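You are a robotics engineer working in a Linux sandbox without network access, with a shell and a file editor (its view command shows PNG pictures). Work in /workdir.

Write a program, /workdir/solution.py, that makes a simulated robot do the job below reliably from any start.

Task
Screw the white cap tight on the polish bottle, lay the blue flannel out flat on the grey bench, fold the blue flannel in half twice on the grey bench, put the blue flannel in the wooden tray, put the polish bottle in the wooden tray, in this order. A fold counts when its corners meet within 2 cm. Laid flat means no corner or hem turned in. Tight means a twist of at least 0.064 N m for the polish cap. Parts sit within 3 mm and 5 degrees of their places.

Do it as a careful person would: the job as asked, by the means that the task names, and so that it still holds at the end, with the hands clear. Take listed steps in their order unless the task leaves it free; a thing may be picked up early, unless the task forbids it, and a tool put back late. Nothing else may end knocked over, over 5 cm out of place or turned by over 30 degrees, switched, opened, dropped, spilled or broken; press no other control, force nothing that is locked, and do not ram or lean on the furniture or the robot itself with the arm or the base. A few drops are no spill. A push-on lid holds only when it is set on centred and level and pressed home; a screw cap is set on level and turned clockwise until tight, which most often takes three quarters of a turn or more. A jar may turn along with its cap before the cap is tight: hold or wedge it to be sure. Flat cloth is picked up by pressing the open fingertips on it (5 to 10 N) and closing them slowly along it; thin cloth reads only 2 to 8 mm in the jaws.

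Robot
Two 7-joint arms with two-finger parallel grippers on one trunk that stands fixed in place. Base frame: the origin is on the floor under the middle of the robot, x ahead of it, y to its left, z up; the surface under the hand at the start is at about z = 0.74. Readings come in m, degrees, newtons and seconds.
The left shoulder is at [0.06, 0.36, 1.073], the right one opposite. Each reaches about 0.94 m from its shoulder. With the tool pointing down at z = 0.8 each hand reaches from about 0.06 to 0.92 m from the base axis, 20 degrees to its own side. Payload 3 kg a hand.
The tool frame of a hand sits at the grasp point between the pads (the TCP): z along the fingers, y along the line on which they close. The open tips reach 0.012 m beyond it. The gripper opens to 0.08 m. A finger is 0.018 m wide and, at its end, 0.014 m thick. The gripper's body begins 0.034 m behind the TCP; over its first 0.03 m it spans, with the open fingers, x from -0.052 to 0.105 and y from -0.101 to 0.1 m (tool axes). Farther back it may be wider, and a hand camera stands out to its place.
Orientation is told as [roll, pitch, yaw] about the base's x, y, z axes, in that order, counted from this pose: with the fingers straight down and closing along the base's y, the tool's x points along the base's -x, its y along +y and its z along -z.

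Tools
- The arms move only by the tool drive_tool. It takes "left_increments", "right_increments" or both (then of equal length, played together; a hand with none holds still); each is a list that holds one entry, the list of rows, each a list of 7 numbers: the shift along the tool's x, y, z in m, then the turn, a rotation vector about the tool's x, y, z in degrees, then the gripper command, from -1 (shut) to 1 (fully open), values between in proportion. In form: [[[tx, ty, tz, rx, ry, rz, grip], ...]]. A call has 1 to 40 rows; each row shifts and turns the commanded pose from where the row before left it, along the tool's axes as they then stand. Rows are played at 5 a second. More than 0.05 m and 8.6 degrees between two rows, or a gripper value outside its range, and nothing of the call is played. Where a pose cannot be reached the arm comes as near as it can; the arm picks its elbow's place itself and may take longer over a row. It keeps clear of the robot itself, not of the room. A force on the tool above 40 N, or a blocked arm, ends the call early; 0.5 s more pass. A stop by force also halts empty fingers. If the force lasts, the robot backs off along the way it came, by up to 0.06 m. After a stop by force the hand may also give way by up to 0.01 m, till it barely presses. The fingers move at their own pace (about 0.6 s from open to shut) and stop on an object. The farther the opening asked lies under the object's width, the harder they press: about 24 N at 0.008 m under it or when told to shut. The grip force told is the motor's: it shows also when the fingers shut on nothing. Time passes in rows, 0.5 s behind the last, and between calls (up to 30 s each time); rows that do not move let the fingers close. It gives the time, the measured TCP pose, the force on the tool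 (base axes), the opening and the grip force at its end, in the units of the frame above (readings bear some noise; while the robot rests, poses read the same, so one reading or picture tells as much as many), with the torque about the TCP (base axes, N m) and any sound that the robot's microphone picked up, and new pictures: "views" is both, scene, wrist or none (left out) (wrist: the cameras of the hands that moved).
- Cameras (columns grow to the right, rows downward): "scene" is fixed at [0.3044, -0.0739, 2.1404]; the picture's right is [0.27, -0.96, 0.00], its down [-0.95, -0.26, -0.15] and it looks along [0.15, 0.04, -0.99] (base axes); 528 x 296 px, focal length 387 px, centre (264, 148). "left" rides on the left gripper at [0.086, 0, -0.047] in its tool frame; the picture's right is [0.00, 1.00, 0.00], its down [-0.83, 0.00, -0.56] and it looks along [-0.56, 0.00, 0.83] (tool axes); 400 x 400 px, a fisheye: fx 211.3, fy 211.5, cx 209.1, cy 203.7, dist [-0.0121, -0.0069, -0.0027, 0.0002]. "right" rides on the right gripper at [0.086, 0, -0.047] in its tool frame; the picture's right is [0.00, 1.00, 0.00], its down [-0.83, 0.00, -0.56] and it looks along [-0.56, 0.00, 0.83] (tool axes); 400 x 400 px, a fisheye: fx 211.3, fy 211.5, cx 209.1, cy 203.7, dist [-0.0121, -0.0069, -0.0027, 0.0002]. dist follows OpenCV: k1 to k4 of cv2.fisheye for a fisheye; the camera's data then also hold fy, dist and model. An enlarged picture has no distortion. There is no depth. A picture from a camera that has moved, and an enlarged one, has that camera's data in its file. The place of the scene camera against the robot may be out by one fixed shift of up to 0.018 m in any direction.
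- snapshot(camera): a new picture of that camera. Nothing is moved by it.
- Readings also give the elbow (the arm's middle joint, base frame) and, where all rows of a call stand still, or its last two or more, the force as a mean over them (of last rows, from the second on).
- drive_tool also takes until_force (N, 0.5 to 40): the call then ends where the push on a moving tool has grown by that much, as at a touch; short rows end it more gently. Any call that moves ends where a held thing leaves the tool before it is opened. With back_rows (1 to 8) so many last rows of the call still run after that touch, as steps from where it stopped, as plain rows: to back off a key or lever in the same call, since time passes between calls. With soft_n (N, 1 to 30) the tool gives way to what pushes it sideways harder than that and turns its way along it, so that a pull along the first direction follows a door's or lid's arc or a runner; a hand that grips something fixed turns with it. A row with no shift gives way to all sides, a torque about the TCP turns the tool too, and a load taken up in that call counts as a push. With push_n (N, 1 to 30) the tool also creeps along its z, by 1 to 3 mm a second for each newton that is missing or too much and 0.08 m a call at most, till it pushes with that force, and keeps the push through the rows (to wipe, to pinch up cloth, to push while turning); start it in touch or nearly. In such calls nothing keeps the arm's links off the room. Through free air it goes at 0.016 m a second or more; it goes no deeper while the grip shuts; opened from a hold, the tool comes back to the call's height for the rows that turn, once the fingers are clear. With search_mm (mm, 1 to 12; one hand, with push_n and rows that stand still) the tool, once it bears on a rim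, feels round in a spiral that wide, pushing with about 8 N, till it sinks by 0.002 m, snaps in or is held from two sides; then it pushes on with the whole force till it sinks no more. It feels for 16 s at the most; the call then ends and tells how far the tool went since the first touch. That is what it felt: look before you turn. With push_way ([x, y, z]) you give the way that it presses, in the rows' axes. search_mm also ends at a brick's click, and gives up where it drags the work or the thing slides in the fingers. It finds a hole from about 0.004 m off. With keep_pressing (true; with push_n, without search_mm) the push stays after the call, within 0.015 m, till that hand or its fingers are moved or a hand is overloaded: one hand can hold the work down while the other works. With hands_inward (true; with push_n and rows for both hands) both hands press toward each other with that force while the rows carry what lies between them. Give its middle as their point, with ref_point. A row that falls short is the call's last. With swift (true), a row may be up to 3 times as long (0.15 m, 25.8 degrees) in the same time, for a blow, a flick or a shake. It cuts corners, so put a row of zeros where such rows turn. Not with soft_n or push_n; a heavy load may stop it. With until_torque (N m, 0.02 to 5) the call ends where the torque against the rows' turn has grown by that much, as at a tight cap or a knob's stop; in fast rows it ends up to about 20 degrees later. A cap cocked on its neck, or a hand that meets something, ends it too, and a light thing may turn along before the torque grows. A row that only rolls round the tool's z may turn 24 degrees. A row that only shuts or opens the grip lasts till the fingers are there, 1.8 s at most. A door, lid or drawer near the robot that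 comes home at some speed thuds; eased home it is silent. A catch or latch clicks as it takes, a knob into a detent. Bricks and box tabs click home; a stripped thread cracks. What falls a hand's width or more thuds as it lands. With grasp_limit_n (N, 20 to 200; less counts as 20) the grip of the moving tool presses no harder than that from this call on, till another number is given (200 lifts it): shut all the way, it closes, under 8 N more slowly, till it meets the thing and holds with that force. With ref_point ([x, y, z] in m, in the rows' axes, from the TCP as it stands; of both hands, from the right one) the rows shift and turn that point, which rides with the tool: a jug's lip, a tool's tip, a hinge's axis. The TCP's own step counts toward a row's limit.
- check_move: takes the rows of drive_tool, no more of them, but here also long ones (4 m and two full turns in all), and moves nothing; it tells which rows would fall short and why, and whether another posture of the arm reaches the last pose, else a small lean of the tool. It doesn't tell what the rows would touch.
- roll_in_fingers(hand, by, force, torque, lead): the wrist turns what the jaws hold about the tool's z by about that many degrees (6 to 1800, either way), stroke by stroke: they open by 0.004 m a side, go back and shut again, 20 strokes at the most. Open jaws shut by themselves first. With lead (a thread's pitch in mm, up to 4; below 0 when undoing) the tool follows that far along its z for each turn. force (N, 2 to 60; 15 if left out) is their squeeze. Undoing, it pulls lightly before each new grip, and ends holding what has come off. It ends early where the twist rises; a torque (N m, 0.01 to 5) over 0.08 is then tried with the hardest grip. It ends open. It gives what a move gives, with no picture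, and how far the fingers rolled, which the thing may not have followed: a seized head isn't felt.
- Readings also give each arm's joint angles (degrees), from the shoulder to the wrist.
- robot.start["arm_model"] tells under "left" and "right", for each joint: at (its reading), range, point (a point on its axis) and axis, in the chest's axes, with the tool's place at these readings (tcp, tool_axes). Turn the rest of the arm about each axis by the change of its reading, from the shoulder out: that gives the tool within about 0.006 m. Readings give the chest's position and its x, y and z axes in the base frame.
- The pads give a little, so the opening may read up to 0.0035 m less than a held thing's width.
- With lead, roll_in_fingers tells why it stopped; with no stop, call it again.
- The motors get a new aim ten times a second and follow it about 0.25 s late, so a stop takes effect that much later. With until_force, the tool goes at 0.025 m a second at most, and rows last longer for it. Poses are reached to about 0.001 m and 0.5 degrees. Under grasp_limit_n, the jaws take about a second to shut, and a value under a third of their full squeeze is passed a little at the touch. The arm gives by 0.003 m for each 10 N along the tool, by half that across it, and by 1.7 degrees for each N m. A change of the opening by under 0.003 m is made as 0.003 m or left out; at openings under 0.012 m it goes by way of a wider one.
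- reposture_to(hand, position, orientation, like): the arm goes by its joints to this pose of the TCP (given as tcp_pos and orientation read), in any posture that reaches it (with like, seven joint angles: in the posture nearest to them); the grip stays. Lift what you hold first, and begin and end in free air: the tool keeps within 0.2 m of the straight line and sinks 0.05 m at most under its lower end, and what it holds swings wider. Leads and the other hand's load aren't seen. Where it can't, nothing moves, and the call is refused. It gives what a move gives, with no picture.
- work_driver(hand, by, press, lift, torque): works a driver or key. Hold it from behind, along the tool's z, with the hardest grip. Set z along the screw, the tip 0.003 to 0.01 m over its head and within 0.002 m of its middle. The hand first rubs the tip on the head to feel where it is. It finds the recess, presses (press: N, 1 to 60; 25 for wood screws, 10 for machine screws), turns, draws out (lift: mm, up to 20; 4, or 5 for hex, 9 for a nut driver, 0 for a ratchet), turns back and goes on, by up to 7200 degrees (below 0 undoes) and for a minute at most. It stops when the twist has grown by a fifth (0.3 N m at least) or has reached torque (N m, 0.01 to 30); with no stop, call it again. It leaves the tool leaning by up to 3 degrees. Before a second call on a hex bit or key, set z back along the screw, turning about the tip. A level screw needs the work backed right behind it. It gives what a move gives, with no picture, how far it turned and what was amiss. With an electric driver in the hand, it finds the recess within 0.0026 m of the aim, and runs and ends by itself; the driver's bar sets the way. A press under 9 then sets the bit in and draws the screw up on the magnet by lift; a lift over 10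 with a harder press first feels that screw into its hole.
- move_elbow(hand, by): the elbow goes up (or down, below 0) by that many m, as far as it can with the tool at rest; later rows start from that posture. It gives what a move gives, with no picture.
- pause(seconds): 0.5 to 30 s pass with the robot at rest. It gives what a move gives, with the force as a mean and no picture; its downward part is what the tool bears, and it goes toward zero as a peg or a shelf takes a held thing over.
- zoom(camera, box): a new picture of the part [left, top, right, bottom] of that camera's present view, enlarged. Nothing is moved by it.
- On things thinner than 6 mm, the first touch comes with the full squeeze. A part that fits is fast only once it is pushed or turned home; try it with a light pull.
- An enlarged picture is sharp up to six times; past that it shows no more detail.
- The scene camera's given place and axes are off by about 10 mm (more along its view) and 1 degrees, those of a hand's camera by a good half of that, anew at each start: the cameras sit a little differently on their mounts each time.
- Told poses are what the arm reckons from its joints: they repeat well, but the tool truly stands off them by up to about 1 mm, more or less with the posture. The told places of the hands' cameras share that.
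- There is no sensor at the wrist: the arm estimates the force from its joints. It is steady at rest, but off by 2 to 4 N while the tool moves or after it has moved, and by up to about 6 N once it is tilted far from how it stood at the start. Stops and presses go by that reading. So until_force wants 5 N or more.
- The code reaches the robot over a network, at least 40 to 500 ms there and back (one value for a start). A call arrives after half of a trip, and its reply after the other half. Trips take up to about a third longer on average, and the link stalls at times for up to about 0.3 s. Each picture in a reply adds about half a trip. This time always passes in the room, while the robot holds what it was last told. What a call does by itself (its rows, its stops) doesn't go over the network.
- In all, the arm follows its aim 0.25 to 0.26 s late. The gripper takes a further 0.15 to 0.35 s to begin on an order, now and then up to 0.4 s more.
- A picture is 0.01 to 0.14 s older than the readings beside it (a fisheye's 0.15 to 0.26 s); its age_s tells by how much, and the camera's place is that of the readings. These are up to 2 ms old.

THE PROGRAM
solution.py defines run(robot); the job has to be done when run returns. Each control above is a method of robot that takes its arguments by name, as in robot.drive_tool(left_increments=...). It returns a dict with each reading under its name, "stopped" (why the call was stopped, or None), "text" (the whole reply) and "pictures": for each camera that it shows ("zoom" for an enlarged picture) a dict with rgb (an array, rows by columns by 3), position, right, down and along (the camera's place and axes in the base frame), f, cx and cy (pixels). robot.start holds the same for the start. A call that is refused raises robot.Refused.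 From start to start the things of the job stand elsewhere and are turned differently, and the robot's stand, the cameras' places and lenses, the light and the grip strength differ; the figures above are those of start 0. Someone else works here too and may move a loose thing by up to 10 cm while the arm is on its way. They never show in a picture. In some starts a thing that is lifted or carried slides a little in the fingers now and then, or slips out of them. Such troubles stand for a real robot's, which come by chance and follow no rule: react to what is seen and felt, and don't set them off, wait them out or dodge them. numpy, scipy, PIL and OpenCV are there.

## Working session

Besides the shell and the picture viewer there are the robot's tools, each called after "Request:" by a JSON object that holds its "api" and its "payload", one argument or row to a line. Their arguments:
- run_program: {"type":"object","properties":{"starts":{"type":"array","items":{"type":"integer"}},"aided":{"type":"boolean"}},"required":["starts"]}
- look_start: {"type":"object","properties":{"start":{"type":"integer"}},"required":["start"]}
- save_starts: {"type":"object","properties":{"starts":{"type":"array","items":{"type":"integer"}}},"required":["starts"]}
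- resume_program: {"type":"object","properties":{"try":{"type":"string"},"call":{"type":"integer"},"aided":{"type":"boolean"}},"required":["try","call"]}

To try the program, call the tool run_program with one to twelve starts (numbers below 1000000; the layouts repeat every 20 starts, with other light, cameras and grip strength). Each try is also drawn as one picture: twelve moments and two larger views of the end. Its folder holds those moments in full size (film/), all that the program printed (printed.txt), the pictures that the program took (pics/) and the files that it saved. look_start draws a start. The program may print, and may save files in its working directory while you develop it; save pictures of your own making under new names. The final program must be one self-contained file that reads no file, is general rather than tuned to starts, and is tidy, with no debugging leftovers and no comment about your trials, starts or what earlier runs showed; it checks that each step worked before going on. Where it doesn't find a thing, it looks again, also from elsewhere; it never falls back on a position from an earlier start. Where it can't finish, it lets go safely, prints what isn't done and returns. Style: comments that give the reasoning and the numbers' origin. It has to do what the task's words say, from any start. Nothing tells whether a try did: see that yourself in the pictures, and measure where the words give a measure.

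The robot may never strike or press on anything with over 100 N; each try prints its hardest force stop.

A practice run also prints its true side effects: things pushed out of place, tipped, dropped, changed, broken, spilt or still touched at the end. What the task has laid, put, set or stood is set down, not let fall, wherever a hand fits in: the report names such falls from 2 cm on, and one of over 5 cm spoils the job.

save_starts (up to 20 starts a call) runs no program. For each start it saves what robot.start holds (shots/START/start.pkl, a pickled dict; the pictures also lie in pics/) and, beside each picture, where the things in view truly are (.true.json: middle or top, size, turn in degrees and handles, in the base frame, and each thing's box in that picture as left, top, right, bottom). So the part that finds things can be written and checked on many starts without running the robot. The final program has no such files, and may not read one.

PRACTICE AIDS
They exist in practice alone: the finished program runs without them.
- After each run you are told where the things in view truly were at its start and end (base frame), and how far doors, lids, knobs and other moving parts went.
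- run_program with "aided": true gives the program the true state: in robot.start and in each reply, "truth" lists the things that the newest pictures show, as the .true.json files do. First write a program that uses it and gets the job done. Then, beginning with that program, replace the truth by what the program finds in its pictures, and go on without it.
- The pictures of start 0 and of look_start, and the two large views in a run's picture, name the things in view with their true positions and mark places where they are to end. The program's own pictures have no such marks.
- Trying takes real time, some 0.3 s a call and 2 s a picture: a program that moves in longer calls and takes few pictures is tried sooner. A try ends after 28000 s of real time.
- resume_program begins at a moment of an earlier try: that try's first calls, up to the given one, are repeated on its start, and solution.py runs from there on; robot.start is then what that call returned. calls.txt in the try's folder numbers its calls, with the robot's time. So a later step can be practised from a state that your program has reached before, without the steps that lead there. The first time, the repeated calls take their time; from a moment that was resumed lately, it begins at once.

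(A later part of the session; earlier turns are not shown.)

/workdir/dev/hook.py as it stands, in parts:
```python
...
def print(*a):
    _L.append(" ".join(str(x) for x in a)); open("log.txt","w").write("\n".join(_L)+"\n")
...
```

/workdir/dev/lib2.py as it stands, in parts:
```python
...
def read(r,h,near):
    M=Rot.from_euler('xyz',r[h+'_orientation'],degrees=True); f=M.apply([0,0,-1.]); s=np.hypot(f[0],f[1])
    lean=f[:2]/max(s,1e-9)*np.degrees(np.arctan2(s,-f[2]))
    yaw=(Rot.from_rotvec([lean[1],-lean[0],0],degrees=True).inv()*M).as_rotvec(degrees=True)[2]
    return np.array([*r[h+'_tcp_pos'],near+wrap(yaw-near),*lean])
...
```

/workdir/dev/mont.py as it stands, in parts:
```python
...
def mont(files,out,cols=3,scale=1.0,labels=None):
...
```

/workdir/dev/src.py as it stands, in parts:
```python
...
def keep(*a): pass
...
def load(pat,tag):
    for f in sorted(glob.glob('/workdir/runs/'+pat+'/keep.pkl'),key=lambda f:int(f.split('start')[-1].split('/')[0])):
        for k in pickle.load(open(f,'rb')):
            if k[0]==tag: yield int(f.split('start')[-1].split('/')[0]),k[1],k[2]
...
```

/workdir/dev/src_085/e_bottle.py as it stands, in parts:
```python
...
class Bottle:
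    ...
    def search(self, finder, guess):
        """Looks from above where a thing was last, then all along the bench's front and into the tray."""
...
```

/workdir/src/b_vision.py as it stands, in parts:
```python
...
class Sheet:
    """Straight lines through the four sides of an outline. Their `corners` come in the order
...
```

View /workdir/dev/m.png

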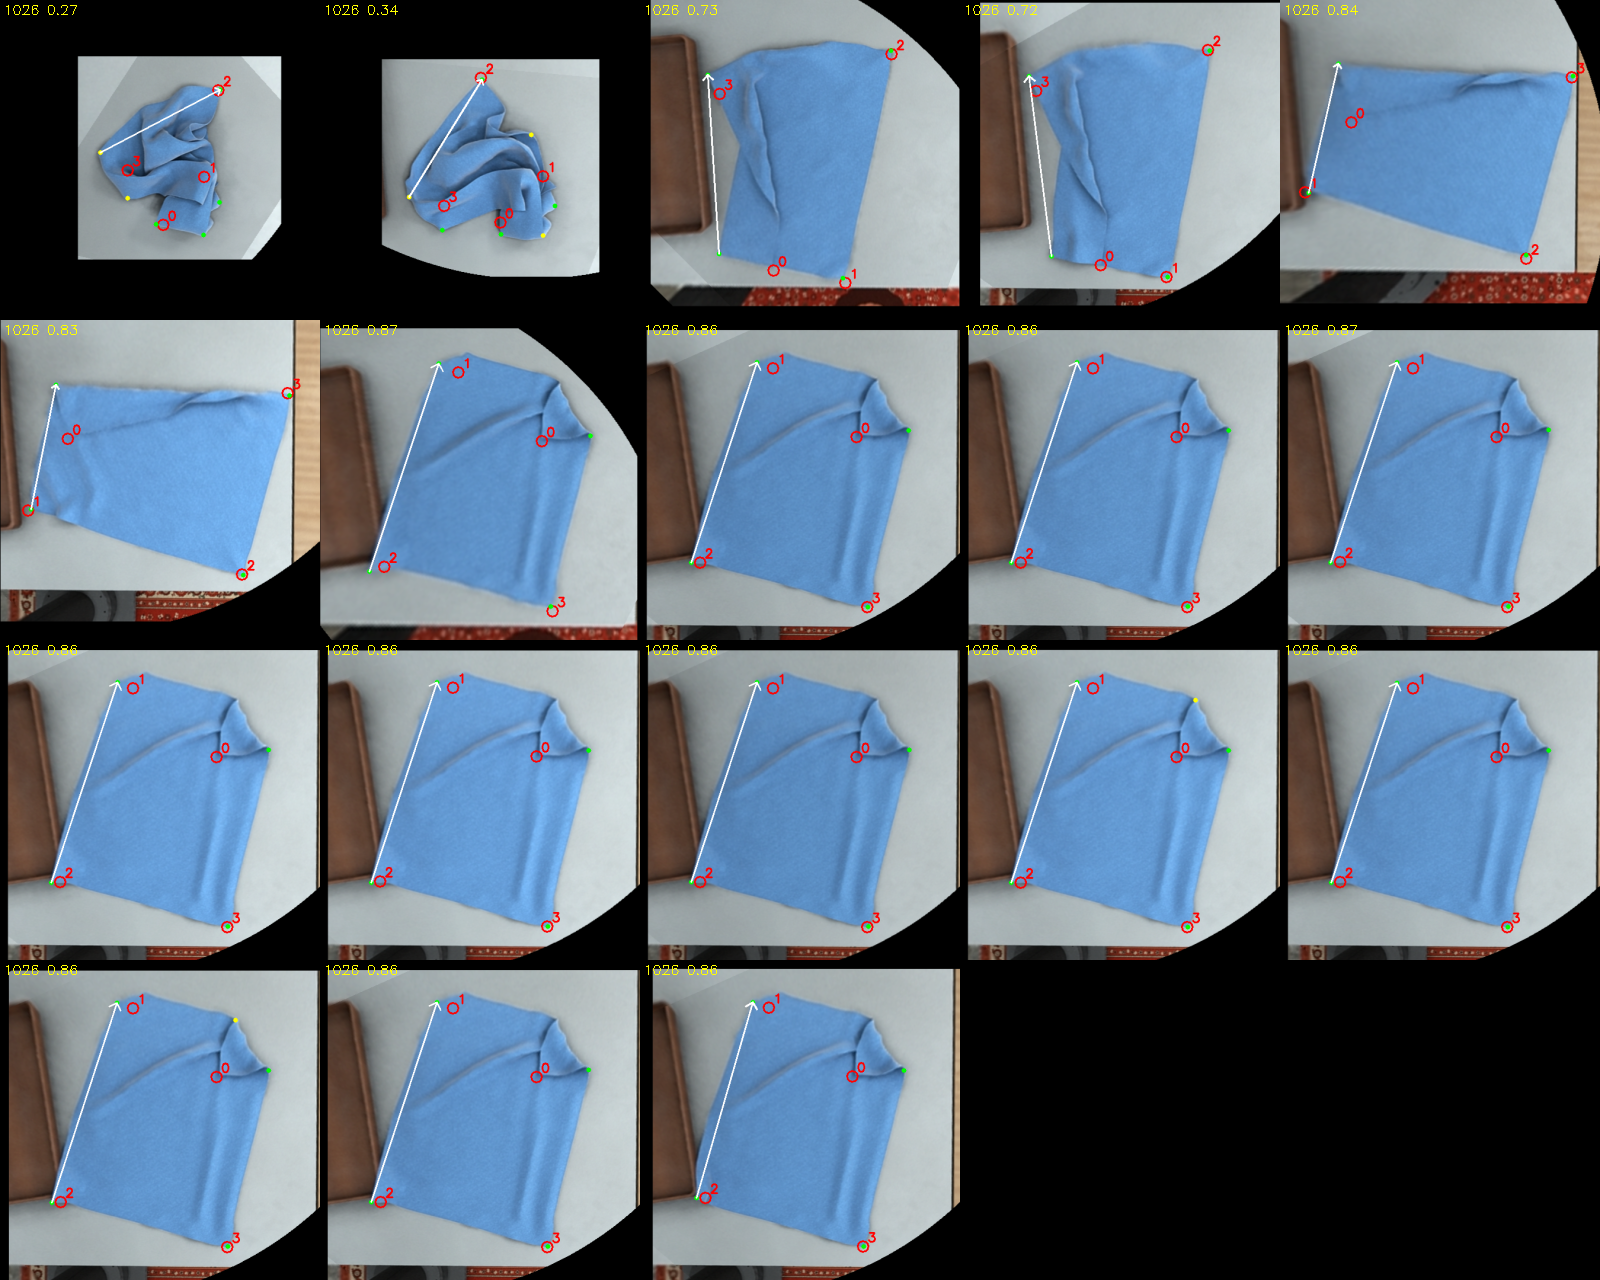

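```bash
cd /workdir; for s in 1022 1023 1027 1033; do echo == $s; grep -n -A14 "^S slid" runs/087_start$s/log.txt | grep -v "^.*check" | cut -c1-150 | head -13; python3 - <<E
import re
t=0
for l in open('runs/087_start$s/log.txt'):
    if l.startswith('S slid'): break
    m=re.search(r't\d+\+[\d.]+\((\d+)\)',l)
    if m: t+=int(m.group(1))
print('wall',t)
E
grep -E "^cal|# mount" runs/087_start$s/log.txt | cut -c1-330; done; grep -E "fold_again|bent|slid|scoop|tray" -c runs/087_start1023/log.txt; python3 dev/st.py '087_start102[237]' 'fold_|opened|wiped|bent|slid|scoop|tray' 'variant|trouble|outside'
```

```text
== 1022
295:S slid [[0.614, -0.276, 0.754], [0.608, -0.27, 0.741], [0.604, -0.274, 0.746], [0.606, -0.27, 0.75]] 0.26 0.756 sides [0.016, 0.008, 0.006, 0.011]
296-252 draw_in:1398 t544+7.0(10) r[0.687, -0.103, 0.82][-5, 0, -2] w47.6 F[-3, 0, 1] q[16, 43, 8, 94, -14, 46, 34]  
297-# transfer right [0.0, 0.0]
298-253 press:799 t545+1.0(1) r[0.688, -0.102, 0.77][-5, 0, -2] w47.6 F[-1, -1, 2] q[17, 48, 7, 92, -15, 43, 35]  
299-254 press:800 t548+2.9(8) r[0.687, -0.102, 0.756][-4, 0, -2] w47.6 F[1, -2, 0] q[17, 50, 7, 92, -14, 41, 35] stopped in row 11 (right hand): the f
300-255 shut:1139 t553+5.2(28) r[0.687, -0.102, 0.758][-5, 0, -2] w2.2 F[-2, 0, 8] q[17, 50, 7, 92, -14, 42, 35]  
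301-256 draw_in:1404 t553+0.7(4) r[0.686, -0.102, 0.775][0, 0, -2] w2.2 F[0, -1, -1] q[14, 47, 10, 95, -11, 40, 32]  
302-S scoop [[0.61, -0.259, 0.756], [0.608, -0.267, 0.741], [0.604, -0.271, 0.746], [0.607, -0.265, 0.755]] 0.25 0.78 sides [0.017, 0.008, 0.011, 0.00
303-257 draw_in:1407 t555+2.0(7) r[0.686, -0.102, 0.76][0, 0, -2] w47.6 F[0, -1, 1] q[14, 49, 10, 94, -11, 38, 31]  
304-# trouble not all plies are in the jaws
305-258 let_go:866 t557+1.3(3) r[0.686, -0.122, 0.8][0, 0, -2] w39.5 F[0, 0, 0] q[11, 43, 10, 98, -10, 40, 29]  
306-259 park:231 t561+4.0(5) r[0.378, -0.679, 1.002][0, 0, -3] w39.5 F[1, 1, 0] q[-26, -12, -19, 142, -5, 49, -39]  
307-260 survey:718 t566+5.4(8) l[0.757, 0.083, 1.114][0, 0, 0] w29.4 F[2, 0, -2] q[3, 48, 41, 47, -29, 92, 31]  
wall 1616
cal {'left': [-3.4, 3.0, -0.9, 3.0, -0.9, -3.8], 'right': [-1.4, 5.2, 2.5, -9.8, 0.4, 4.6]} {'left': array([-0.05489135,  0.0612886 ], dtype=float32), 'right': array([-0.18487668,  0.11100054], dtype=float32)} site 0.361 -0.06208299997146517 [0.751, 0.081] -1.8647490587185926
# mount [-1.2, 5.0, 2.5, -10.7, -1.4, 2.4] 2.9 [[-0.0, -2.0], [-5.0, -3.0], [-3.0, 0.0], [2.0, 3.0]]
== 1023
202:S slid [[0.604, -0.269, 0.742], [0.606, -0.27, 0.745], [0.611, -0.268, 0.749], [0.608, -0.264, 0.741]] 0.26 0.757 sides [0.004, 0.007, 0.009, 0.00
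203-171 draw_in:1398 t473+4.5(5) r[0.665, -0.083, 0.82][-5, 0, 6] w48.1 F[0, -1, -1] q[44, 43, -21, 98, 14, 45, 13]  
204-# transfer right [0.0, -0.001]
205-172 press:799 t474+1.5(2) r[0.667, -0.084, 0.77][-5, 0, 5] w48.1 F[1, 1, 0] q[43, 49, -20, 96, 16, 41, 11]  
206-173 press:800 t477+3.2(8) r[0.668, -0.085, 0.756][-5, 0, 5] w47.8 F[0, 2, 0] q[43, 50, -20, 95, 17, 40, 12] stopped in row 11 (right hand): the fo
207-174 shut:1139 t487+9.6(47) r[0.669, -0.084, 0.756][-5, 0, 5] w6.7 F[0, 0, 8] q[43, 50, -20, 95, 17, 39, 12]  
208-175 draw_in:1404 t489+1.8(9) r[0.668, -0.085, 0.771][0, 0, 5] w2.2 F[0, 0, -1] q[40, 47, -17, 97, 19, 39, 8]  
209-S scoop [[0.606, -0.269, 0.743], [0.607, -0.269, 0.746], [0.605, -0.253, 0.751], [0.609, -0.264, 0.741]] 0.25 0.774 sides [0.003, 0.017, 0.015, 0.
210-176 draw_in:1407 t491+2.3(12) r[0.668, -0.085, 0.756][0, 0, 5] w48.1 F[1, 0, 1] q[39, 49, -16, 96, 20, 38, 7]  
211-# trouble not all plies are in the jaws
212-177 let_go:866 t493+1.6(5) r[0.667, -0.105, 0.796][0, 0, 5] w40.0 F[0, 0, -1] q[39, 43, -17, 100, 18, 40, 6]  
213-178 park:231 t498+5.3(6) r[0.381, -0.677, 1.0][0, 0, 5] w40.0 F[0, 0, 0] q[12, -20, -56, 142, -21, 52, -34]  
214-179 unwind:215 t501+2.9(3) r[0.381, -0.677, 1.001][0, 0, 5] w40.0 F[0, 0, -1] q[-23, -12, -21, 142, -6, 49, -45]  
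wall 1231
cal {'left': [-6.0, -2.9, 5.4, -7.2, 0.3, 6.6], 'right': [6.4, 0.1, 0.5, -0.2, 1.4, 0.1]} {'left': array([ 0.00489521, -0.02107191], dtype=float32), 'right': array([ 0.01267338, -0.01266718], dtype=float32)} site 0.409 -0.042116302538929805 [0.71, 0.105] 3.5593907250164705
# mount [6.0, 0.7, -0.8, 1.4, 14.8, 4.5] 4.1 [[-1.0, -2.0], [-0.0, 3.0], [0.0, -1.0], [4.0, 3.0]]
== 1027
202:S slid [[0.647, -0.371, 0.743], [0.646, -0.369, 0.751], [0.65, -0.369, 0.755], [0.65, -0.366, 0.741]] 0.26 0.758 sides [0.008, 0.006, 0.014, 0.006
203-172 draw_in:1398 t405+6.7(8) r[0.696, -0.182, 0.82][-5, 0, 8] w47.5 F[2, 0, 1] q[20, 39, -4, 100, -3, 41, 11]  
204-# transfer right [0.0, -0.002]
205-173 press:799 t406+1.3(2) r[0.696, -0.184, 0.77][-5, 0, 8] w47.5 F[1, 0, 2] q[20, 45, -4, 99, -3, 37, 11]  
206-174 press:800 t409+2.8(7) r[0.696, -0.184, 0.756][-5, 0, 8] w47.5 F[1, 1, 2] q[20, 47, -4, 98, -3, 36, 12] stopped in row 11 (right hand): the for
207-175 shut:1139 t414+4.6(23) r[0.698, -0.185, 0.758][-5, 0, 8] w3.0 F[2, -1, 9] q[20, 47, -4, 98, -4, 36, 12]  
208-176 draw_in:1404 t414+1.0(6) r[0.696, -0.185, 0.775][0, 0, 8] w2.2 F[1, 0, 1] q[16, 44, 0, 100, 1, 37, 7]  
209-S scoop [[0.649, -0.37, 0.743], [0.649, -0.367, 0.756], [0.645, -0.354, 0.752], [0.652, -0.366, 0.741]] 0.25 0.778 sides [0.013, 0.014, 0.018, 0.0
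210-177 draw_in:1407 t416+2.0(6) r[0.696, -0.185, 0.76][0, 0, 8] w48.3 F[2, 0, 1] q[15, 46, 0, 99, 1, 36, 6]  
211-# trouble not all plies are in the jaws
212-178 let_go:866 t418+1.3(2) r[0.695, -0.205, 0.799][0, 0, 8] w40.5 F[2, 0, 0] q[14, 40, 0, 102, 1, 38, 5]  
213-179 park:231 t422+3.8(4) r[0.38, -0.679, 1.002][0, 0, 8] w40.5 F[1, 2, 0] q[-17, -12, -27, 142, -8, 50, -48]  
214-180 survey:718 t427+5.5(8) l[0.721, 0.015, 1.115][0, 0, 0] w30.0 F[0, 0, -1] q[11, 45, 32, 51, -22, 90, 36]  
wall 1072
cal {'left': [-3.8, 0.7, 8.4, -0.9, 1.5, 0.3], 'right': [-6.2, -0.7, 9.2, -4.0, 1.2, 2.9]} {'left': array([ 0.00463009, -0.01222038], dtype=float32), 'right': array([-0.02380943, -0.00325775], dtype=float32)} site 0.30899999999999994 -0.1544431440129527 [0.715, 0.011] 10.721522191298599
# mount [-6.1, -0.7, 9.6, -5.7, -2.8, 2.5] 5.1 [[1.0, -1.0], [-2.0, -0.0], [0.0, 1.0], [5.0, 5.0]]
== 1033
179:S slid [[0.615, -0.285, 0.743], [0.616, -0.286, 0.748], [0.619, -0.286, 0.751], [0.622, -0.281, 0.741]] 0.26 0.758 sides [0.005, 0.004, 0.012, 0.0
180-153 draw_in:1398 t373+7.4(9) r[0.683, -0.105, 0.82][-5, 0, 2] w48.0 F[0, 1, -1] q[28, 42, -6, 96, 0, 45, 22]  
181-# transfer right [0.0, -0.001]
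182-154 press:799 t375+2.0(2) r[0.684, -0.107, 0.77][-5, 0, 1] w48.0 F[1, 1, -1] q[28, 47, -6, 94, 0, 41, 23]  
183-155 press:800 t378+2.6(6) r[0.684, -0.106, 0.755][-5, 0, 1] w48.0 F[0, 0, 0] q[28, 49, -6, 93, 0, 40, 23] stopped in row 10 (right hand): the forc
184-156 shut:1139 t388+10.1(48) r[0.686, -0.108, 0.755][-5, 0, 1] w9.6 F[0, -1, 8] q[28, 49, -6, 93, 0, 39, 23]  
185-157 draw_in:1404 t389+1.1(7) r[0.685, -0.107, 0.771][0, 0, 1] w9.3 F[0, 0, 0] q[24, 46, -3, 96, 3, 38, 19]  
186-S scoop [[0.614, -0.273, 0.744], [0.615, -0.274, 0.748], [0.617, -0.273, 0.752], [0.621, -0.269, 0.741]] 0.24 0.78 sides [0.004, 0.005, 0.012, 0.0
187-158 draw_in:1410 t396+6.5(43) r[0.662, 0.146, 0.776][0, 0, 4] w9.3 F[1, 1, 0] q[40, 69, 0, 52, 0, 59, 35]  
188-S down [[0.594, -0.016, 0.749], [0.594, -0.015, 0.753], [0.596, -0.016, 0.756], [0.602, -0.017, 0.746]] 0.23 0.785 sides [0.004, 0.004, 0.012, 0.0
189-159 draw_in:1413 t399+3.1(16) r[0.662, 0.146, 0.88][0, 0, 5] w20.3 F[0, 0, -2] q[40, 59, 0, 54, 0, 67, 35]  
190-160 park:231 t404+5.9(7) r[0.378, -0.678, 1.003][0, 0, 5] w20.3 F[1, 1, 0] q[-2, -16, -42, 142, -14, 50, -39]  
191-161 survey:718 t409+4.5(6) l[0.74, 0.084, 1.114][0, 0, 0] w29.6 F[-2, -1, 0] q[-2, 43, 43, 57, -28, 88, 34]  
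wall 969
cal {'left': [-5.7, -4.4, -0.9, 3.2, -1.3, -0.5], 'right': [-3.2, -4.7, 3.7, -2.9, 0.3, 4.2]} {'left': array([-0.00692821, -0.02336955], dtype=float32), 'right': array([ 0.01879358, -0.04727793], dtype=float32)} site 0.408 -0.06609987576905958 [0.722, 0.084] 4.676816851204827
# mount [-3.1, -4.7, 3.5, -1.4, 1.3, 2.8] 2.7 [[0.0, -1.0], [-3.0, 4.0], [1.0, -3.0], [6.0, 7.0]]
16
== 087_start1022
  # variant 1 0
 fold_once 0.51 top14 z1,1,7,5 0-3 (-4,-8) 1-2 (4,-5) w29.7
 opened  0.25 top36 z27,1,7,22 (-3,-7) (-3,4) (-7,8) at (396,-95) MAX 28 w79.8
 wiped   0.26 top26 z26,1,7,20 (-2,-8) (-2,3) (-6,7) at (388,-96) MAX 27 w0.0
 fold_again 0.26 top26 z26,1,7,20 (-2,-8) (-2,3) (-6,7) at (388,-96) MAX 27 w0.0
 bent    0.27 top17 z14,1,6,10 (-4,-8) (1,-2) (-4,2) at (385,-90) MAX 15 w34.2
 slid    0.26 top16 z14,1,6,10 (8,-6) (2,0) (-2,-4) at (606,-270) MAX 15 w79.5
 scoop   0.25 top40 z16,1,6,15 (3,6) (1,-2) (-3,-6) at (607,-265) MAX 17 w2.2
  # trouble not all plies are in the jaws
 tray    0.25 top26 z16,1,5,15 (2,5) (0,-2) (-4,-6) at (608,-265) MAX 16 w39.5
  # outside 0.24119155844334172 [0.156, 0.194, 0.002] [0.004, 0.001, 0.002, 0.001]
 slid    0.25 top26 z16,1,5,15 (2,5) (0,-2) (-4,-6) at (608,-265) MAX 16
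 scoop   0.23 top53 z15,1,6,15 (-1,10) (1,-2) (-3,-6) at (608,-256) MAX 18 w6.2
 tray    0.26 top23 z20,6,11,20 (0,9) (2,-5) (-4,-4) at (614,0) MAX 19 w29.4
  # outside -0.008609728094891161 [0.159, 0.2, 0.003] [0.005, 0.001, 0.003, 0.001]
  # trouble stopped in row 10 (left hand): the held thing left the tool; the commanded pose is now the measured one
== 087_start1023
  # variant 2 0
 fold_once 0.52 top7 z2,5,1,1 0-3 (-5,4) 1-2 (-1,3) w29.7
 opened  0.26 top23 z5,8,23,1 (4,6) (1,7) (-9,3) at (712,-57) MAX 23 w79.9 w79.9
 wiped   0.26 top21 z3,6,21,1 (5,4) (3,5) (-6,3) at (766,-67) MAX 21 w79.9 w79.9
 fold_two 0.26 top21 z4,7,21,1 (5,4) (3,5) (-7,4) at (766,-67) MAX 21 w79.9
 bent    0.26 top17 z2,5,9,1 (5,4) (3,5) (-2,5) at (769,-67) MAX 9 w34.3
 slid    0.26 top17 z2,5,9,1 (-4,-5) (-2,-6) (3,-4) at (608,-264) MAX 9 w79.9
 scoop   0.25 top34 z3,6,11,1 (-3,-5) (-2,-5) (-4,11) at (609,-264) MAX 17 w2.2
  # trouble not all plies are in the jaws
 tray    0.26 top20 z3,6,11,1 (-3,-5) (-2,-6) (-3,10) at (610,-279) MAX 17 w40.0
  # outside 0.2641994980803566 [0.157, 0.193, 0.003] [0.001, 0.001, 0.002, 0.003]
 slid    0.25 top20 z3,6,11,1 (-4,-5) (-2,-6) (-2,10) at (600,-263) MAX 17 w79.9
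 scoop   0.23 top44 z3,6,11,1 (-4,-5) (-2,-5) (-2,12) at (600,-255) MAX 18 w7.6
 tray    0.26 top24 z9,12,17,6 (-6,0) (-5,0) (-5,16) at (590,4) MAX 20 w79.9
  # outside -0.0014067845287687175 [0.16, 0.199, 0.001] [0.003, 0.001, 0.004, 0.002]
== 087_start1027
  # variant 1 0
 fold_once 0.52 top9 z4,3,1,1 0-3 (-3,5) 1-2 (1,4) w29.7
 opened  0.26 top36 z3,14,19,1 (-4,4) (-2,4) (0,0) at (339,-185) MAX 18 w79.7
 wiped   0.26 top19 z3,14,19,1 (-4,4) (-2,4) (-1,0) at (339,-185) MAX 18 w0.0
 fold_again 0.26 top19 z3,14,19,1 (-4,4) (-2,4) (-1,0) at (339,-185) MAX 18 w0.0
 bent    0.26 top18 z3,10,14,1 (-4,4) (-3,5) (-3,2) at (339,-185) MAX 13 w33.8
 slid    0.26 top18 z3,11,15,1 (-3,-5) (-4,-3) (0,-3) at (650,-366) MAX 14 w79.4
 scoop   0.25 top38 z3,16,12,1 (-3,-4) (-3,-1) (-7,12) at (652,-366) MAX 18 w2.2
  # trouble not all plies are in the jaws
 tray    0.25 top20 z3,16,12,1 (-3,-4) (-3,-1) (-7,12) at (652,-366) MAX 18 w40.5
  # outside 0.24482714216237328 [0.158, 0.195, 0.004] [0.002, 0.006, 0.002, 0.0]
 slid    0.25 top20 z3,16,12,1 (-3,-4) (-3,-1) (-7,12) at (652,-366) MAX 18
 scoop   0.23 top44 z3,16,12,1 (-3,-4) (-2,-1) (-8,14) at (651,-359) MAX 20 w7.3
 tray    0.26 top25 z8,22,17,6 (-7,-1) (-6,4) (-14,17) at (610,-104) MAX 24 w20.3
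  # outside -0.0066208756792528745 [0.161, 0.198, 0.002] [0.003, 0.006, 0.004, 0.002]
```

```bash
cd /workdir; ls runs/087_start1033 | grep -v jpg; ls runs/087_start1033/film runs/087_start1033/pics | head -30; ls runs/062*; cat runs/087_start1033/printed.txt | head; sed -n 165,175p runs/087_start1027/calls.txt; grep -n -B6 "^S slid" runs/087_start1027/log.txt | cut -c1-200 | head -12; cat dev/st.py; cat dev/mock.py | head -120
```

```text
calls.txt
film
film.png
keep.pkl
log.txt
pics
printed.txt
solution.py
runs/087_start1033/film:
00_0s.png
01_26s.png
02_50s.png
03_76s.png
04_99s.png
05_126s.png
06_152s.png
07_190s.png
08_241s.png
09_300s.png
10_373s.png
11_443s.png

runs/087_start1033/pics:
000_left.json
000_left.png
000_right.json
000_right.png
000_scene.json
000_scene.png
001_left.json
001_left.png
001_right.json
001_right.png
002_left.json
002_left.png
002_right.json
002_right.png
003_left.json
calls.txt
film
film.png
log.txt
pics
printed.txt
solution.py
165 379.0 s drive_tool
166 381.8 s drive_tool
167 390.4 s drive_tool
168 393.4 s drive_tool
169 395.4 s drive_tool
170 398.1 s drive_tool
171 398.3 s zoom
172 404.8 s drive_tool
173 406.1 s drive_tool
174 408.9 s drive_tool
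175 413.5 s drive_tool
196-165 press:799 t379+2.2(2) r[0.431, -0.254, 0.77][0, 0, 91] w79.4 F[1, 0, 2] q[34, 18, -12, 155, 29, 8, -96]  
197-166 press:800 t382+2.8(9) r[0.432, -0.254, 0.756][0, 0, 91] w79.4 F[1, 0, 4] q[31, 21, -8, 154, 31, 6, -98] stopped in row 11 (right hand): the force on the tool changed by as much as was asked; t
198-167 slide:1202 t390+8.6(51) r[0.592, -0.272, 0.756][0, 0, -169] w79.4 F[-2, 0, 4] q[-1, 33, 9, 126, -14, 21, -171]  
199-168 slide:1202 t393+3.0(17) r[0.709, -0.263, 0.756][0, 0, -169] w79.4 F[0, 0, 4] q[-1, 46, 10, 100, -13, 35, -174]  
200-169 slide:1204 t395+2.0(4) r[0.709, -0.263, 0.879][0, 0, -169] w79.4 F[2, 0, 1] q[-4, 33, 14, 103, -11, 46, -175]  
201-170 survey:718 t398+2.7(5) r[0.683, -0.263, 1.115][0, 0, -180] w79.4 F[1, 0, 0] q[-6, 14, 17, 95, -4, 72, -169]  
202:S slid [[0.647, -0.371, 0.743], [0.646, -0.369, 0.751], [0.65, -0.369, 0.755], [0.65, -0.366, 0.741]] 0.26 0.758 sides [0.008, 0.006, 0.014, 0.006]
--
213-179 park:231 t422+3.8(4) r[0.38, -0.679, 1.002][0, 0, 8] w40.5 F[1, 2, 0] q[-17, -12, -27, 142, -8, 50, -48]  
214-180 survey:718 t427+5.5(8) l[0.721, 0.015, 1.115][0, 0, 0] w30.0 F[0, 0, -1] q[11, 45, 32, 51, -22, 90, 36]  
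215-181 park:231 t432+4.9(6) l[0.362, 0.62, 0.999][0, 0, 0] w30.0 F[-1, -1, -1] q[-42, -20, 1, 152, 0, 49, -41]  
216-182 survey:718 t436+4.0(7) r[0.733, -0.255, 1.115][0, 0, 8] w40.5 F[1, 0, 0] q[8, 23, 1, 80, 0, 76, 0]  
# compact summary: corner offsets (mm) from their mean, and the largest distance
import sys,glob,re,numpy as np,ast
for f in sorted(glob.glob('/workdir/runs/'+sys.argv[1]+'/log.txt'),key=lambda f:int(f.split('start')[-1].split('/')[0])):
    print('==',f.split('/')[-2]); L=open(f).read().split('\n')
    for i,l in enumerate(L):
        m=re.match(r'S (\w+) (\[\[.*\]\]) (\S+) (\S+)',l)
        if m and re.match(sys.argv[2],m[1]):
            C=np.array(ast.literal_eval(m[2]))*1000; D=np.linalg.norm(C[:,None]-C[None],axis=-1); v=lambda d:'(%d,%d)'%tuple(np.round(d[:2]))
            if float(m[3])>0.7: s='sides %d %d %d %d'%(D[0,1],D[1,2],D[2,3],D[3,0])
            elif D.max()>250: s='0-3 %s 1-2 %s'%(v(C[0]-C[3]),v(C[1]-C[2]))
            else: s=' '.join(v(c-C[3]) for c in C[:3])+' at %s MAX %d'%(v(C[3]),D.max())
            print(' %-7s %s top%d z%s %s'%(m[1],m[3],1000*float(m[4])-740,','.join('%d'%z for z in C[:,2]-739.5),s),*re.findall(r' (w\d+\.\d)',L[i-1]))
        elif l.startswith(('FAILED',)) or (l.startswith('#') and len(sys.argv)>3 and re.search(sys.argv[3],l)): print(' ',l[:160])
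        elif 'out of reach,' in l or 'above 40' in l: print(' ',l[:70], l[l.find('(row'):][:90])
# kinematic stand-in for smoke tests: python3 dev/mock.py START
import sys,os,pickle,numpy as np,cv2
sys.path.insert(0,'/workdir/dev'); from lay import truth
from scipy.spatial.transform import Rotation as Rot
START=int(sys.argv[1]); d=f'/tmp/mock/start{START}'; os.makedirs(d,exist_ok=True); os.chdir(d)
S={}; exec(compile(open('/workdir/solution.py').read(),'solution.py','exec'),S)
T=truth(START%20); st=pickle.load(open(f'/workdir/shots/{START%20}/start.pkl','rb'))
W=dict(cloth=np.array(T['blue flannel']['own_corners'])[[3,0,2],:2],bottle=np.array(T['polish bottle']['centre'][:2]),cap=np.array([*T['polish cap']['centre'][:2],.757]) if 'polish cap' in T else np.array([.44,.05,.757]),capped=False,turned=0)
tray=S['Tray'](T['care tray']['top'][:2],T['care tray']['yaw']+90); front=T['grey bench']['top'][0]-.435
def rect(c,yaw,l,w): u=S['heading'](yaw); v=S['leftward'](u); return np.array([c-u*l/2+v*w/2,c-u*l/2-v*w/2,c+u*l/2-v*w/2,c+u*l/2+v*w/2])
def render(p,n):
    px=np.stack(np.meshgrid(np.arange(n),np.arange(n)),-1); q=(px-[p['cx'],p['cy']])/p['f']
    if p.get('model'): r=np.linalg.norm(q,axis=-1,keepdims=True)+1e-9; v=np.dstack([q/r*np.sin(r),np.cos(r)])
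    else: v=np.dstack([q,np.ones((n,n))])
    v=v@np.array([p['right'],p['down'],p['along']]); at=lambda z:p['position'][:2]+v[...,:2]*((z-p['position'][2])/np.minimum(v[...,2:],-1e-3))
    im=np.full((n,n,3),120,'u1'); im[at(.74)[...,0]<front]=(50,40,35); im[tray.outside(at(.765))<0]=(85,55,42)
    xy=at(.742); C=W['cloth']; sd=np.array([(xy-a)@S['leftward'](b-a) for a,b in zip(C,np.roll(C,-1,0))]); im[((sd>0).all(0)|(sd<0).all(0))&(xy[...,0]>front)]=(50,85,130)
    im[np.linalg.norm(at(W['cap'][2])-W['cap'][:2],axis=-1)<.0125]=215
    for z in np.arange(.74,.826,.004): im[np.linalg.norm(at(z)-W['bottle'],axis=-1)<.021]=(95,45,12)
    im[np.linalg.norm(at(.845)-W['bottle'],axis=-1)<.011]=(95,45,12)
    im[np.linalg.norm(at(.848 if W['capped'] else .8455)-W['bottle'],axis=-1)<(.0125 if W['capped'] else .0082)]=215
    return im
class Robot:
    class Refused(Exception): pass
    def __init__(s):
        s.t=0; s.p={h:np.array(st[h+'_tcp_pos']) for h in S['HANDS']}; s.R={h:np.diag([-1.,1,-1]) for h in s.p}; s.w={h:.08 for h in s.p}; s.yaw={h:0. for h in s.p}; s.held={h:None for h in s.p}
        s.start=dict(st,**s.reply([])); s.start['pictures']=st['pictures']
    def cam(s,h):
        R=s.R[h]; return dict(position=s.p[h]+R@[.086,0,-.047],right=R@[0,1,0],down=R@[-.829,0,-.559],along=R@[-.559,0,.829],f=211.,fy=211.,cx=205.,cy=203.,dist=[0,0,0,0],model='fisheye')
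    def reply(s,views,stopped=None,text=''):
        r=dict(time_s=s.t,stopped=stopped,text=text,pictures={})
        for h in s.p:
            r[h+'_tcp_pos']=s.p[h].copy(); r[h+'_orientation']=Rot.from_matrix(s.R[h]@np.diag([-1.,1,-1])).as_euler('xyz',degrees=True); r[h+'_width']=max(s.w[h],{'cap':.024,'bottle':.041,None:.007}[s.held[h]])
            r[h+'_grasp_force']=0; r[h+'_contact_force']=[0,0,0]; r[h+'_ft_torque']=[0,0,0]
            j=S['SIDE'][h]*(s.yaw[h]-S['bearing'](S['outward'](h,s.p[h]))); r[h+'_joint angles']=[0]*6+[j]
            if not -209<j<119: print('JOINT7',h,round(j),sys._getframe(5).f_code.co_name)
            if h in views: c=s.cam(h); r['pictures'][h]=dict(c,rgb=render(c,400))
        C=W['cloth'] if len(W['cloth'])==4 else W['cloth'][[0,1,2,2]]
        r['truth']=[v for k,v in T.items() if k!='blue flannel']+[dict(T['blue flannel'],own_corners=np.c_[C,[.741]*4].tolist())]
        return r
    def drive_tool(s,views=None,**k):
        hs=[h for h in s.p if h+'_increments' in k]; stop=None
        for h in hs:
            rows=k[h+'_increments'][0]; assert 0<len(rows)<=40; s.t+=.2*len(rows)/len(hs)+.5
            for r in rows:
                r=np.array(r); assert np.linalg.norm(r[:3])<=.05 and abs(r[6])<=1+1e-9 and (np.linalg.norm(r[3:6])<=8.6 or (np.linalg.norm(np.r_[r[:3]*100,r[3:5]])<1e-3 and abs(r[5])<=24)),r
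                s.p[h]=s.p[h]+s.R[h]@r[:3]; s.R[h]=s.R[h]@Rot.from_rotvec(r[3:6],degrees=True).as_matrix(); s.yaw[h]-=r[5]; w0=s.w[h]; s.w[h]=(r[6]+1)*.04
                onb=np.linalg.norm(s.p[h][:2]-W['bottle'])<.008; floor=.752
                if s.w[h]<.02<w0 and not s.held[h]:
                    if onb and s.p[h][2]<.83: s.held[h]='bottle'
                    elif np.linalg.norm(s.p[h]-W['cap'])<.012: s.held[h]='cap'
                if s.held[h]=='cap' and s.w[h]>.026 and not W['capped']: W['cap'][2]=.757+.005*(tray.outside(W['cap'][:2])<0)
                if s.w[h]>{'cap':.026,'bottle':.043,None:0}[s.held[h]]: s.held[h]=None
                if s.held[h]=='bottle': W['bottle']=s.p[h][:2].copy(); floor=.819+.005*(tray.outside(W['bottle'])<0)
                if s.held[h]=='cap' and not W['capped']:
                    W['cap']=s.p[h]+[0,0,.002]
                    if onb and s.p[h][2]<.852: W['capped']=True
                if W['capped']: W['cap']=np.append(W['bottle'],.848)
                if onb and s.held[h]=='cap': floor=.8505 if W['turned']<200 else .8475; W['turned']+=r[5]
                elif onb and s.w[h]<.01 and not s.held[h]: floor=.861
                if s.p[h][2]<floor and (k.get('until_force') or k.get('push_n')):
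                    s.p[h][2]=floor
                    if k.get('until_force'): stop='the push grew'; break
        return s.reply(hs if views else [],stop)
    def check_move(s,**k): return dict(text='ok')
    def snapshot(s,camera): return s.reply([camera]) if camera!='scene' else dict(s.reply([]),pictures=st['pictures'])
    def pause(s,seconds): return s.reply([])
    def zoom(s,camera,box):
        c=s.cam(camera); q=(np.array([box[0]+box[2],box[1]+box[3]])/2-[c['cx'],c['cy']])/211; r=np.linalg.norm(q)+1e-9
        a=np.append(q/r*np.sin(r),np.cos(r))@np.array([c['right'],c['down'],c['along']]); rt=S['unit'](np.cross(c['down'],a))
        z=dict(position=c['position'],along=a,right=rt,down=np.cross(a,rt),cx=250.,cy=250.,f=250/np.tan((box[2]-box[0])/2/211)); return dict(s.reply([]),pictures={'zoom':dict(z,rgb=render(z,500))})
F=S['Flannel']; R=Robot()
def after(name,fn):
    old=getattr(F,name)
    def new(self,*a,**k): r=old(self,*a,**k); fn(self,*a); return r
    setattr(F,name,new)
after('bring_near',lambda f,c,o:W.update(cloth=W['cloth']+R.p['right'][:2]-c.tip))
after('hang_and_lay',lambda f,a:W.update(cloth=rect((R.p['left']+R.p['right'])[:2]/2-[.196,0],0,.389,.311)))
after('draw_on',lambda f,s,by:W.update(cloth=W['cloth']+[by,0]))
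after('fold_once',lambda f,*a:W.update(cloth=rect(f.middle,0,.196,.311)))
after('fold_again',lambda f,*a:W.update(cloth=rect(f.middle,0,.196,.157)))
after('fold_two',lambda f,*a:W.update(cloth=rect(f.middle,0,.157,.196)))
after('drag',lambda f,st,by,*a:W.update(cloth=W['cloth']+by*(sys._getframe(2).f_code.co_name!='draw_on')))
after('slide',lambda f,s,m,t:W.update(cloth=rect(m,t+S['bearing'](s.ahead),s.length,s.width)))
after('draw_in',lambda f,*a:W.update(cloth=rect(tray.at(-.04,0),S['bearing'](tray.along),.196,.157)))
if os.environ.get('BOX'): W['cloth']=rect(np.array([0.51,-0.30]),0,.314,.196) if os.environ['BOX']=='1' else np.array([[.304,-.189],[.288,-.503],[.679,-.527],[.693,-.222]])
if os.environ.get('BOX')=='3': W['cloth']=rect(np.array([0.386,-0.155]),0,.196,.314)
S['run'](R); print(START,'t=%.0f'%R.t)
if os.path.exists('log.txt'): print(*[l[:150] for l in open('log.txt').read().split('\n') if l.startswith(tuple(sys.argv[2:]) or ('FAILED','Not'))],sep='\n')
```

```bash
cd /workdir; cat dev/src.py; cat > dev/face.py <<'E'
exec(open('/workdir/dev/src.py').read())
import re,ast
rows=[]
for f in sorted(glob.glob('/workdir/runs/0[678]*/keep.pkl')):
    try: K=pickle.load(open(f,'rb'))
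    except Exception: continue
    flat=None
    for k in K:
        if k[0]!='look': continue
        t=k[2].get('blue flannel')
        if not t: continue
        C=np.array(t['own_corners'])[:,:2]
        if t['lies_open']>0.97:
            face=np.sign(cv2.contourArea(C.astype('f4'),True)); flat=(k,face,C)
        elif flat and 0.47<t['lies_open']<0.55 and np.linalg.norm(C[:,None]-C[None],axis=-1).max()>0.28:
            C0=flat[2]; far=np.argsort(-C0[:,0])[:2]; near=np.argsort(C0[:,0])[:2]
            Z=np.array(t['own_corners'])[:,2]
            up=far if Z[far].mean()>Z[near].mean() else near; lo=near if up is far else far
            d=C[up].mean(0)-C[lo].mean(0)
            if np.linalg.norm(d)<0.03: rows.append((f.split('/')[-2],flat[1],np.round(1000*d),flat[0][1],'far' if up is far else 'near'))
            flat=None
for r in rows: print(r[0],r[1],r[2],r[4])
pickle.dump(rows,open('/tmp/face.pkl','wb'))
E
python3 dev/face.py | awk '{printf "%s | ", $0; if (NR%3==0) print ""}'
```

```text
import glob
for f in sorted(glob.glob('/workdir/src/*.py')): exec(open(f).read())
def keep(*a): pass
import pickle,sys; sys.path.insert(0,'/workdir/dev'); from mont import mont
def load(pat,tag):
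    for f in sorted(glob.glob('/workdir/runs/'+pat+'/keep.pkl'),key=lambda f:int(f.split('start')[-1].split('/')[0])):
        for k in pickle.load(open(f,'rb')):
            if k[0]==tag: yield int(f.split('start')[-1].split('/')[0]),k[1],k[2]
def top(plan): return np.ascontiguousarray(np.clip(plan.rgb,0,255).astype('u1')[:,:,::-1].transpose(1,0,2)[::-1,::-1])
060_start960 1.0 [-2.  6.] near | 060_start961 1.0 [0. 7.] near | 060_start962 1.0 [-2.  5.] near | 
060_start963 1.0 [-2.  7.] near | 060_start969 1.0 [-3.  9.] near | 060_start973 1.0 [-7. -6.] near | 
076_start980 1.0 [0. 3.] near | 076_start981 1.0 [-3.  7.] near | 076_start982 1.0 [-1.  6.] near | 
076_start982 1.0 [3. 5.] near | 076_start982 1.0 [-2.  8.] near | 076_start983 1.0 [-2.  7.] near | 
076_start984 1.0 [-1.  5.] near | 076_start985 1.0 [ 1. 11.] near | 076_start988 1.0 [-2.  4.] near | 
076_start989 1.0 [-1.  7.] near | 076_start990 1.0 [-2.  7.] near | 080_start1005 1.0 [-2.  7.] near | 
080_start1006 1.0 [-4. 20.] near | 080_start1011 -1.0 [-1. -4.] near | 080_start1012 1.0 [-1.  5.] near | 
080_start1013 1.0 [-2.  7.] near | 080_start1014 1.0 [1. 7.] near | 080_start1015 1.0 [1. 5.] near | 
080_start1017 1.0 [-1.  5.] near | 080_start1018 1.0 [-1.  9.] near | 080_start1019 1.0 [-1.  4.] near | 
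087_start1020 1.0 [-1.  8.] near | 087_start1020 1.0 [-2.  1.] near | 087_start1021 1.0 [-1.  6.] near | 
087_start1022 1.0 [0. 7.] near | 087_start1023 1.0 [-3.  4.] near | 087_start1024 1.0 [-1.  6.] near | 
087_start1027 1.0 [-1.  5.] near | 087_start1029 1.0 [-1.  9.] near | 087_start1031 1.0 [-1.  7.] near | 
087_start1033 1.0 [-1.  7.] near | 087_start1036 1.0 [-3.  6.] near | 
```

```bash
cd /workdir; python3 - <<'E'
exec(open('/workdir/dev/src.py').read())
rows=pickle.load(open('/tmp/face.pkl','rb')); ims=[];L=[]
for n,face,d,(rgb,origin,outline),_ in rows:
    s=Sheet(outline); a,b=np.meshgrid(np.arange(-128,128)*.001,np.arange(-128,128)*.001)
    P=s.middle+a[...,None]*s.ahead+b[...,None]*s.left; px=((P-origin)/.001-.5).astype('f4')
    g=np.log(cv2.remap(rgb,px[...,0],px[...,1],cv2.INTER_CUBIC).astype('f4').sum(2)+8); g-=cv2.GaussianBlur(g,(0,0),6)
    w=np.hanning(256); F=np.abs(np.fft.fftshift(np.fft.fft2(g*w[:,None]*w)))**2; F=cv2.GaussianBlur(F,(0,0),1)
    k=np.unravel_index(F.argmax(),F.shape); u,v=np.meshgrid(np.arange(-128,128),np.arange(-128,128)); band=(np.abs(u)>15)&(np.abs(v)>15)
    print(n,face,d,np.array(k)-128,'%.2f'%np.log(F[band&(u*v>0)].max()/F[band&(u*v<0)].max()))
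    ims.append(cv2.cvtColor(np.clip(np.log(F)*30+80,0,255).astype('u1'),cv2.COLOR_GRAY2BGR)); L.append('%s %d'%(n[9:],face))
mont(ims[15:27],'/workdir/dev/m.png',6,1,L[15:27])
E
```

```text
060_start960 1.0 [-2.  6.] [-19 -18] 2.57
060_start961 1.0 [0. 7.] [-18 -18] 2.96
060_start962 1.0 [-2.  5.] [-18 -18] 3.17
060_start963 1.0 [-2.  7.] [-18 -18] 2.01
060_start969 1.0 [-3.  9.] [-19 -18] 2.35
060_start973 1.0 [-7. -6.] [-6  0] 3.24
076_start980 1.0 [0. 3.] [-18 -18] 2.76
076_start981 1.0 [-3.  7.] [-18 -18] 2.36
076_start982 1.0 [-1.  6.] [18 18] 2.28
076_start982 1.0 [3. 5.] [-18 -18] 2.57
076_start982 1.0 [-2.  8.] [-18 -18] 2.65
076_start983 1.0 [-2.  7.] [-18 -18] 2.69
076_start984 1.0 [-1.  5.] [-18 -18] 2.67
076_start985 1.0 [ 1. 11.] [-6 11] 0.67
076_start988 1.0 [-2.  4.] [-18 -18] 3.26
076_start989 1.0 [-1.  7.] [-18 -18] 2.83
076_start990 1.0 [-2.  7.] [-19 -18] 2.81
080_start1005 1.0 [-2.  7.] [-4 -4] -0.92
080_start1006 1.0 [-4. 20.] [-18 -18] 2.93
080_start1011 -1.0 [-1. -4.] [-18  18] -3.31
080_start1012 1.0 [-1.  5.] [12  4] -0.40
080_start1013 1.0 [-2.  7.] [-18 -18] 2.49
080_start1014 1.0 [1. 7.] [-19 -18] 2.94
080_start1015 1.0 [1. 5.] [-18 -18] 3.33
080_start1017 1.0 [-1.  5.] [-18 -18] 3.28
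080_start1018 1.0 [-1.  9.] [-18 -18] 3.18
080_start1019 1.0 [-1.  4.] [-18 -18] 3.01
087_start1020 1.0 [-1.  8.] [  0 -13] -0.30
087_start1020 1.0 [-2.  1.] [18 18] 2.24
087_start1021 1.0 [-1.  6.] [-8  4] 0.29
087_start1022 1.0 [0. 7.] [-18 -18] 1.81
087_start1023 1.0 [-3.  4.] [-18 -18] 3.30
087_start1024 1.0 [-1.  6.] [-19 -18] 2.07
087_start1027 1.0 [-1.  5.] [-18 -18] 2.87
087_start1029 1.0 [-1.  9.] [-19 -18] 2.82
087_start1031 1.0 [-1.  7.] [-18 -18] 1.80
087_start1033 1.0 [-1.  7.] [19 18] 2.98
087_start1036 1.0 [-3.  6.] [-19 -18] 3.43
```

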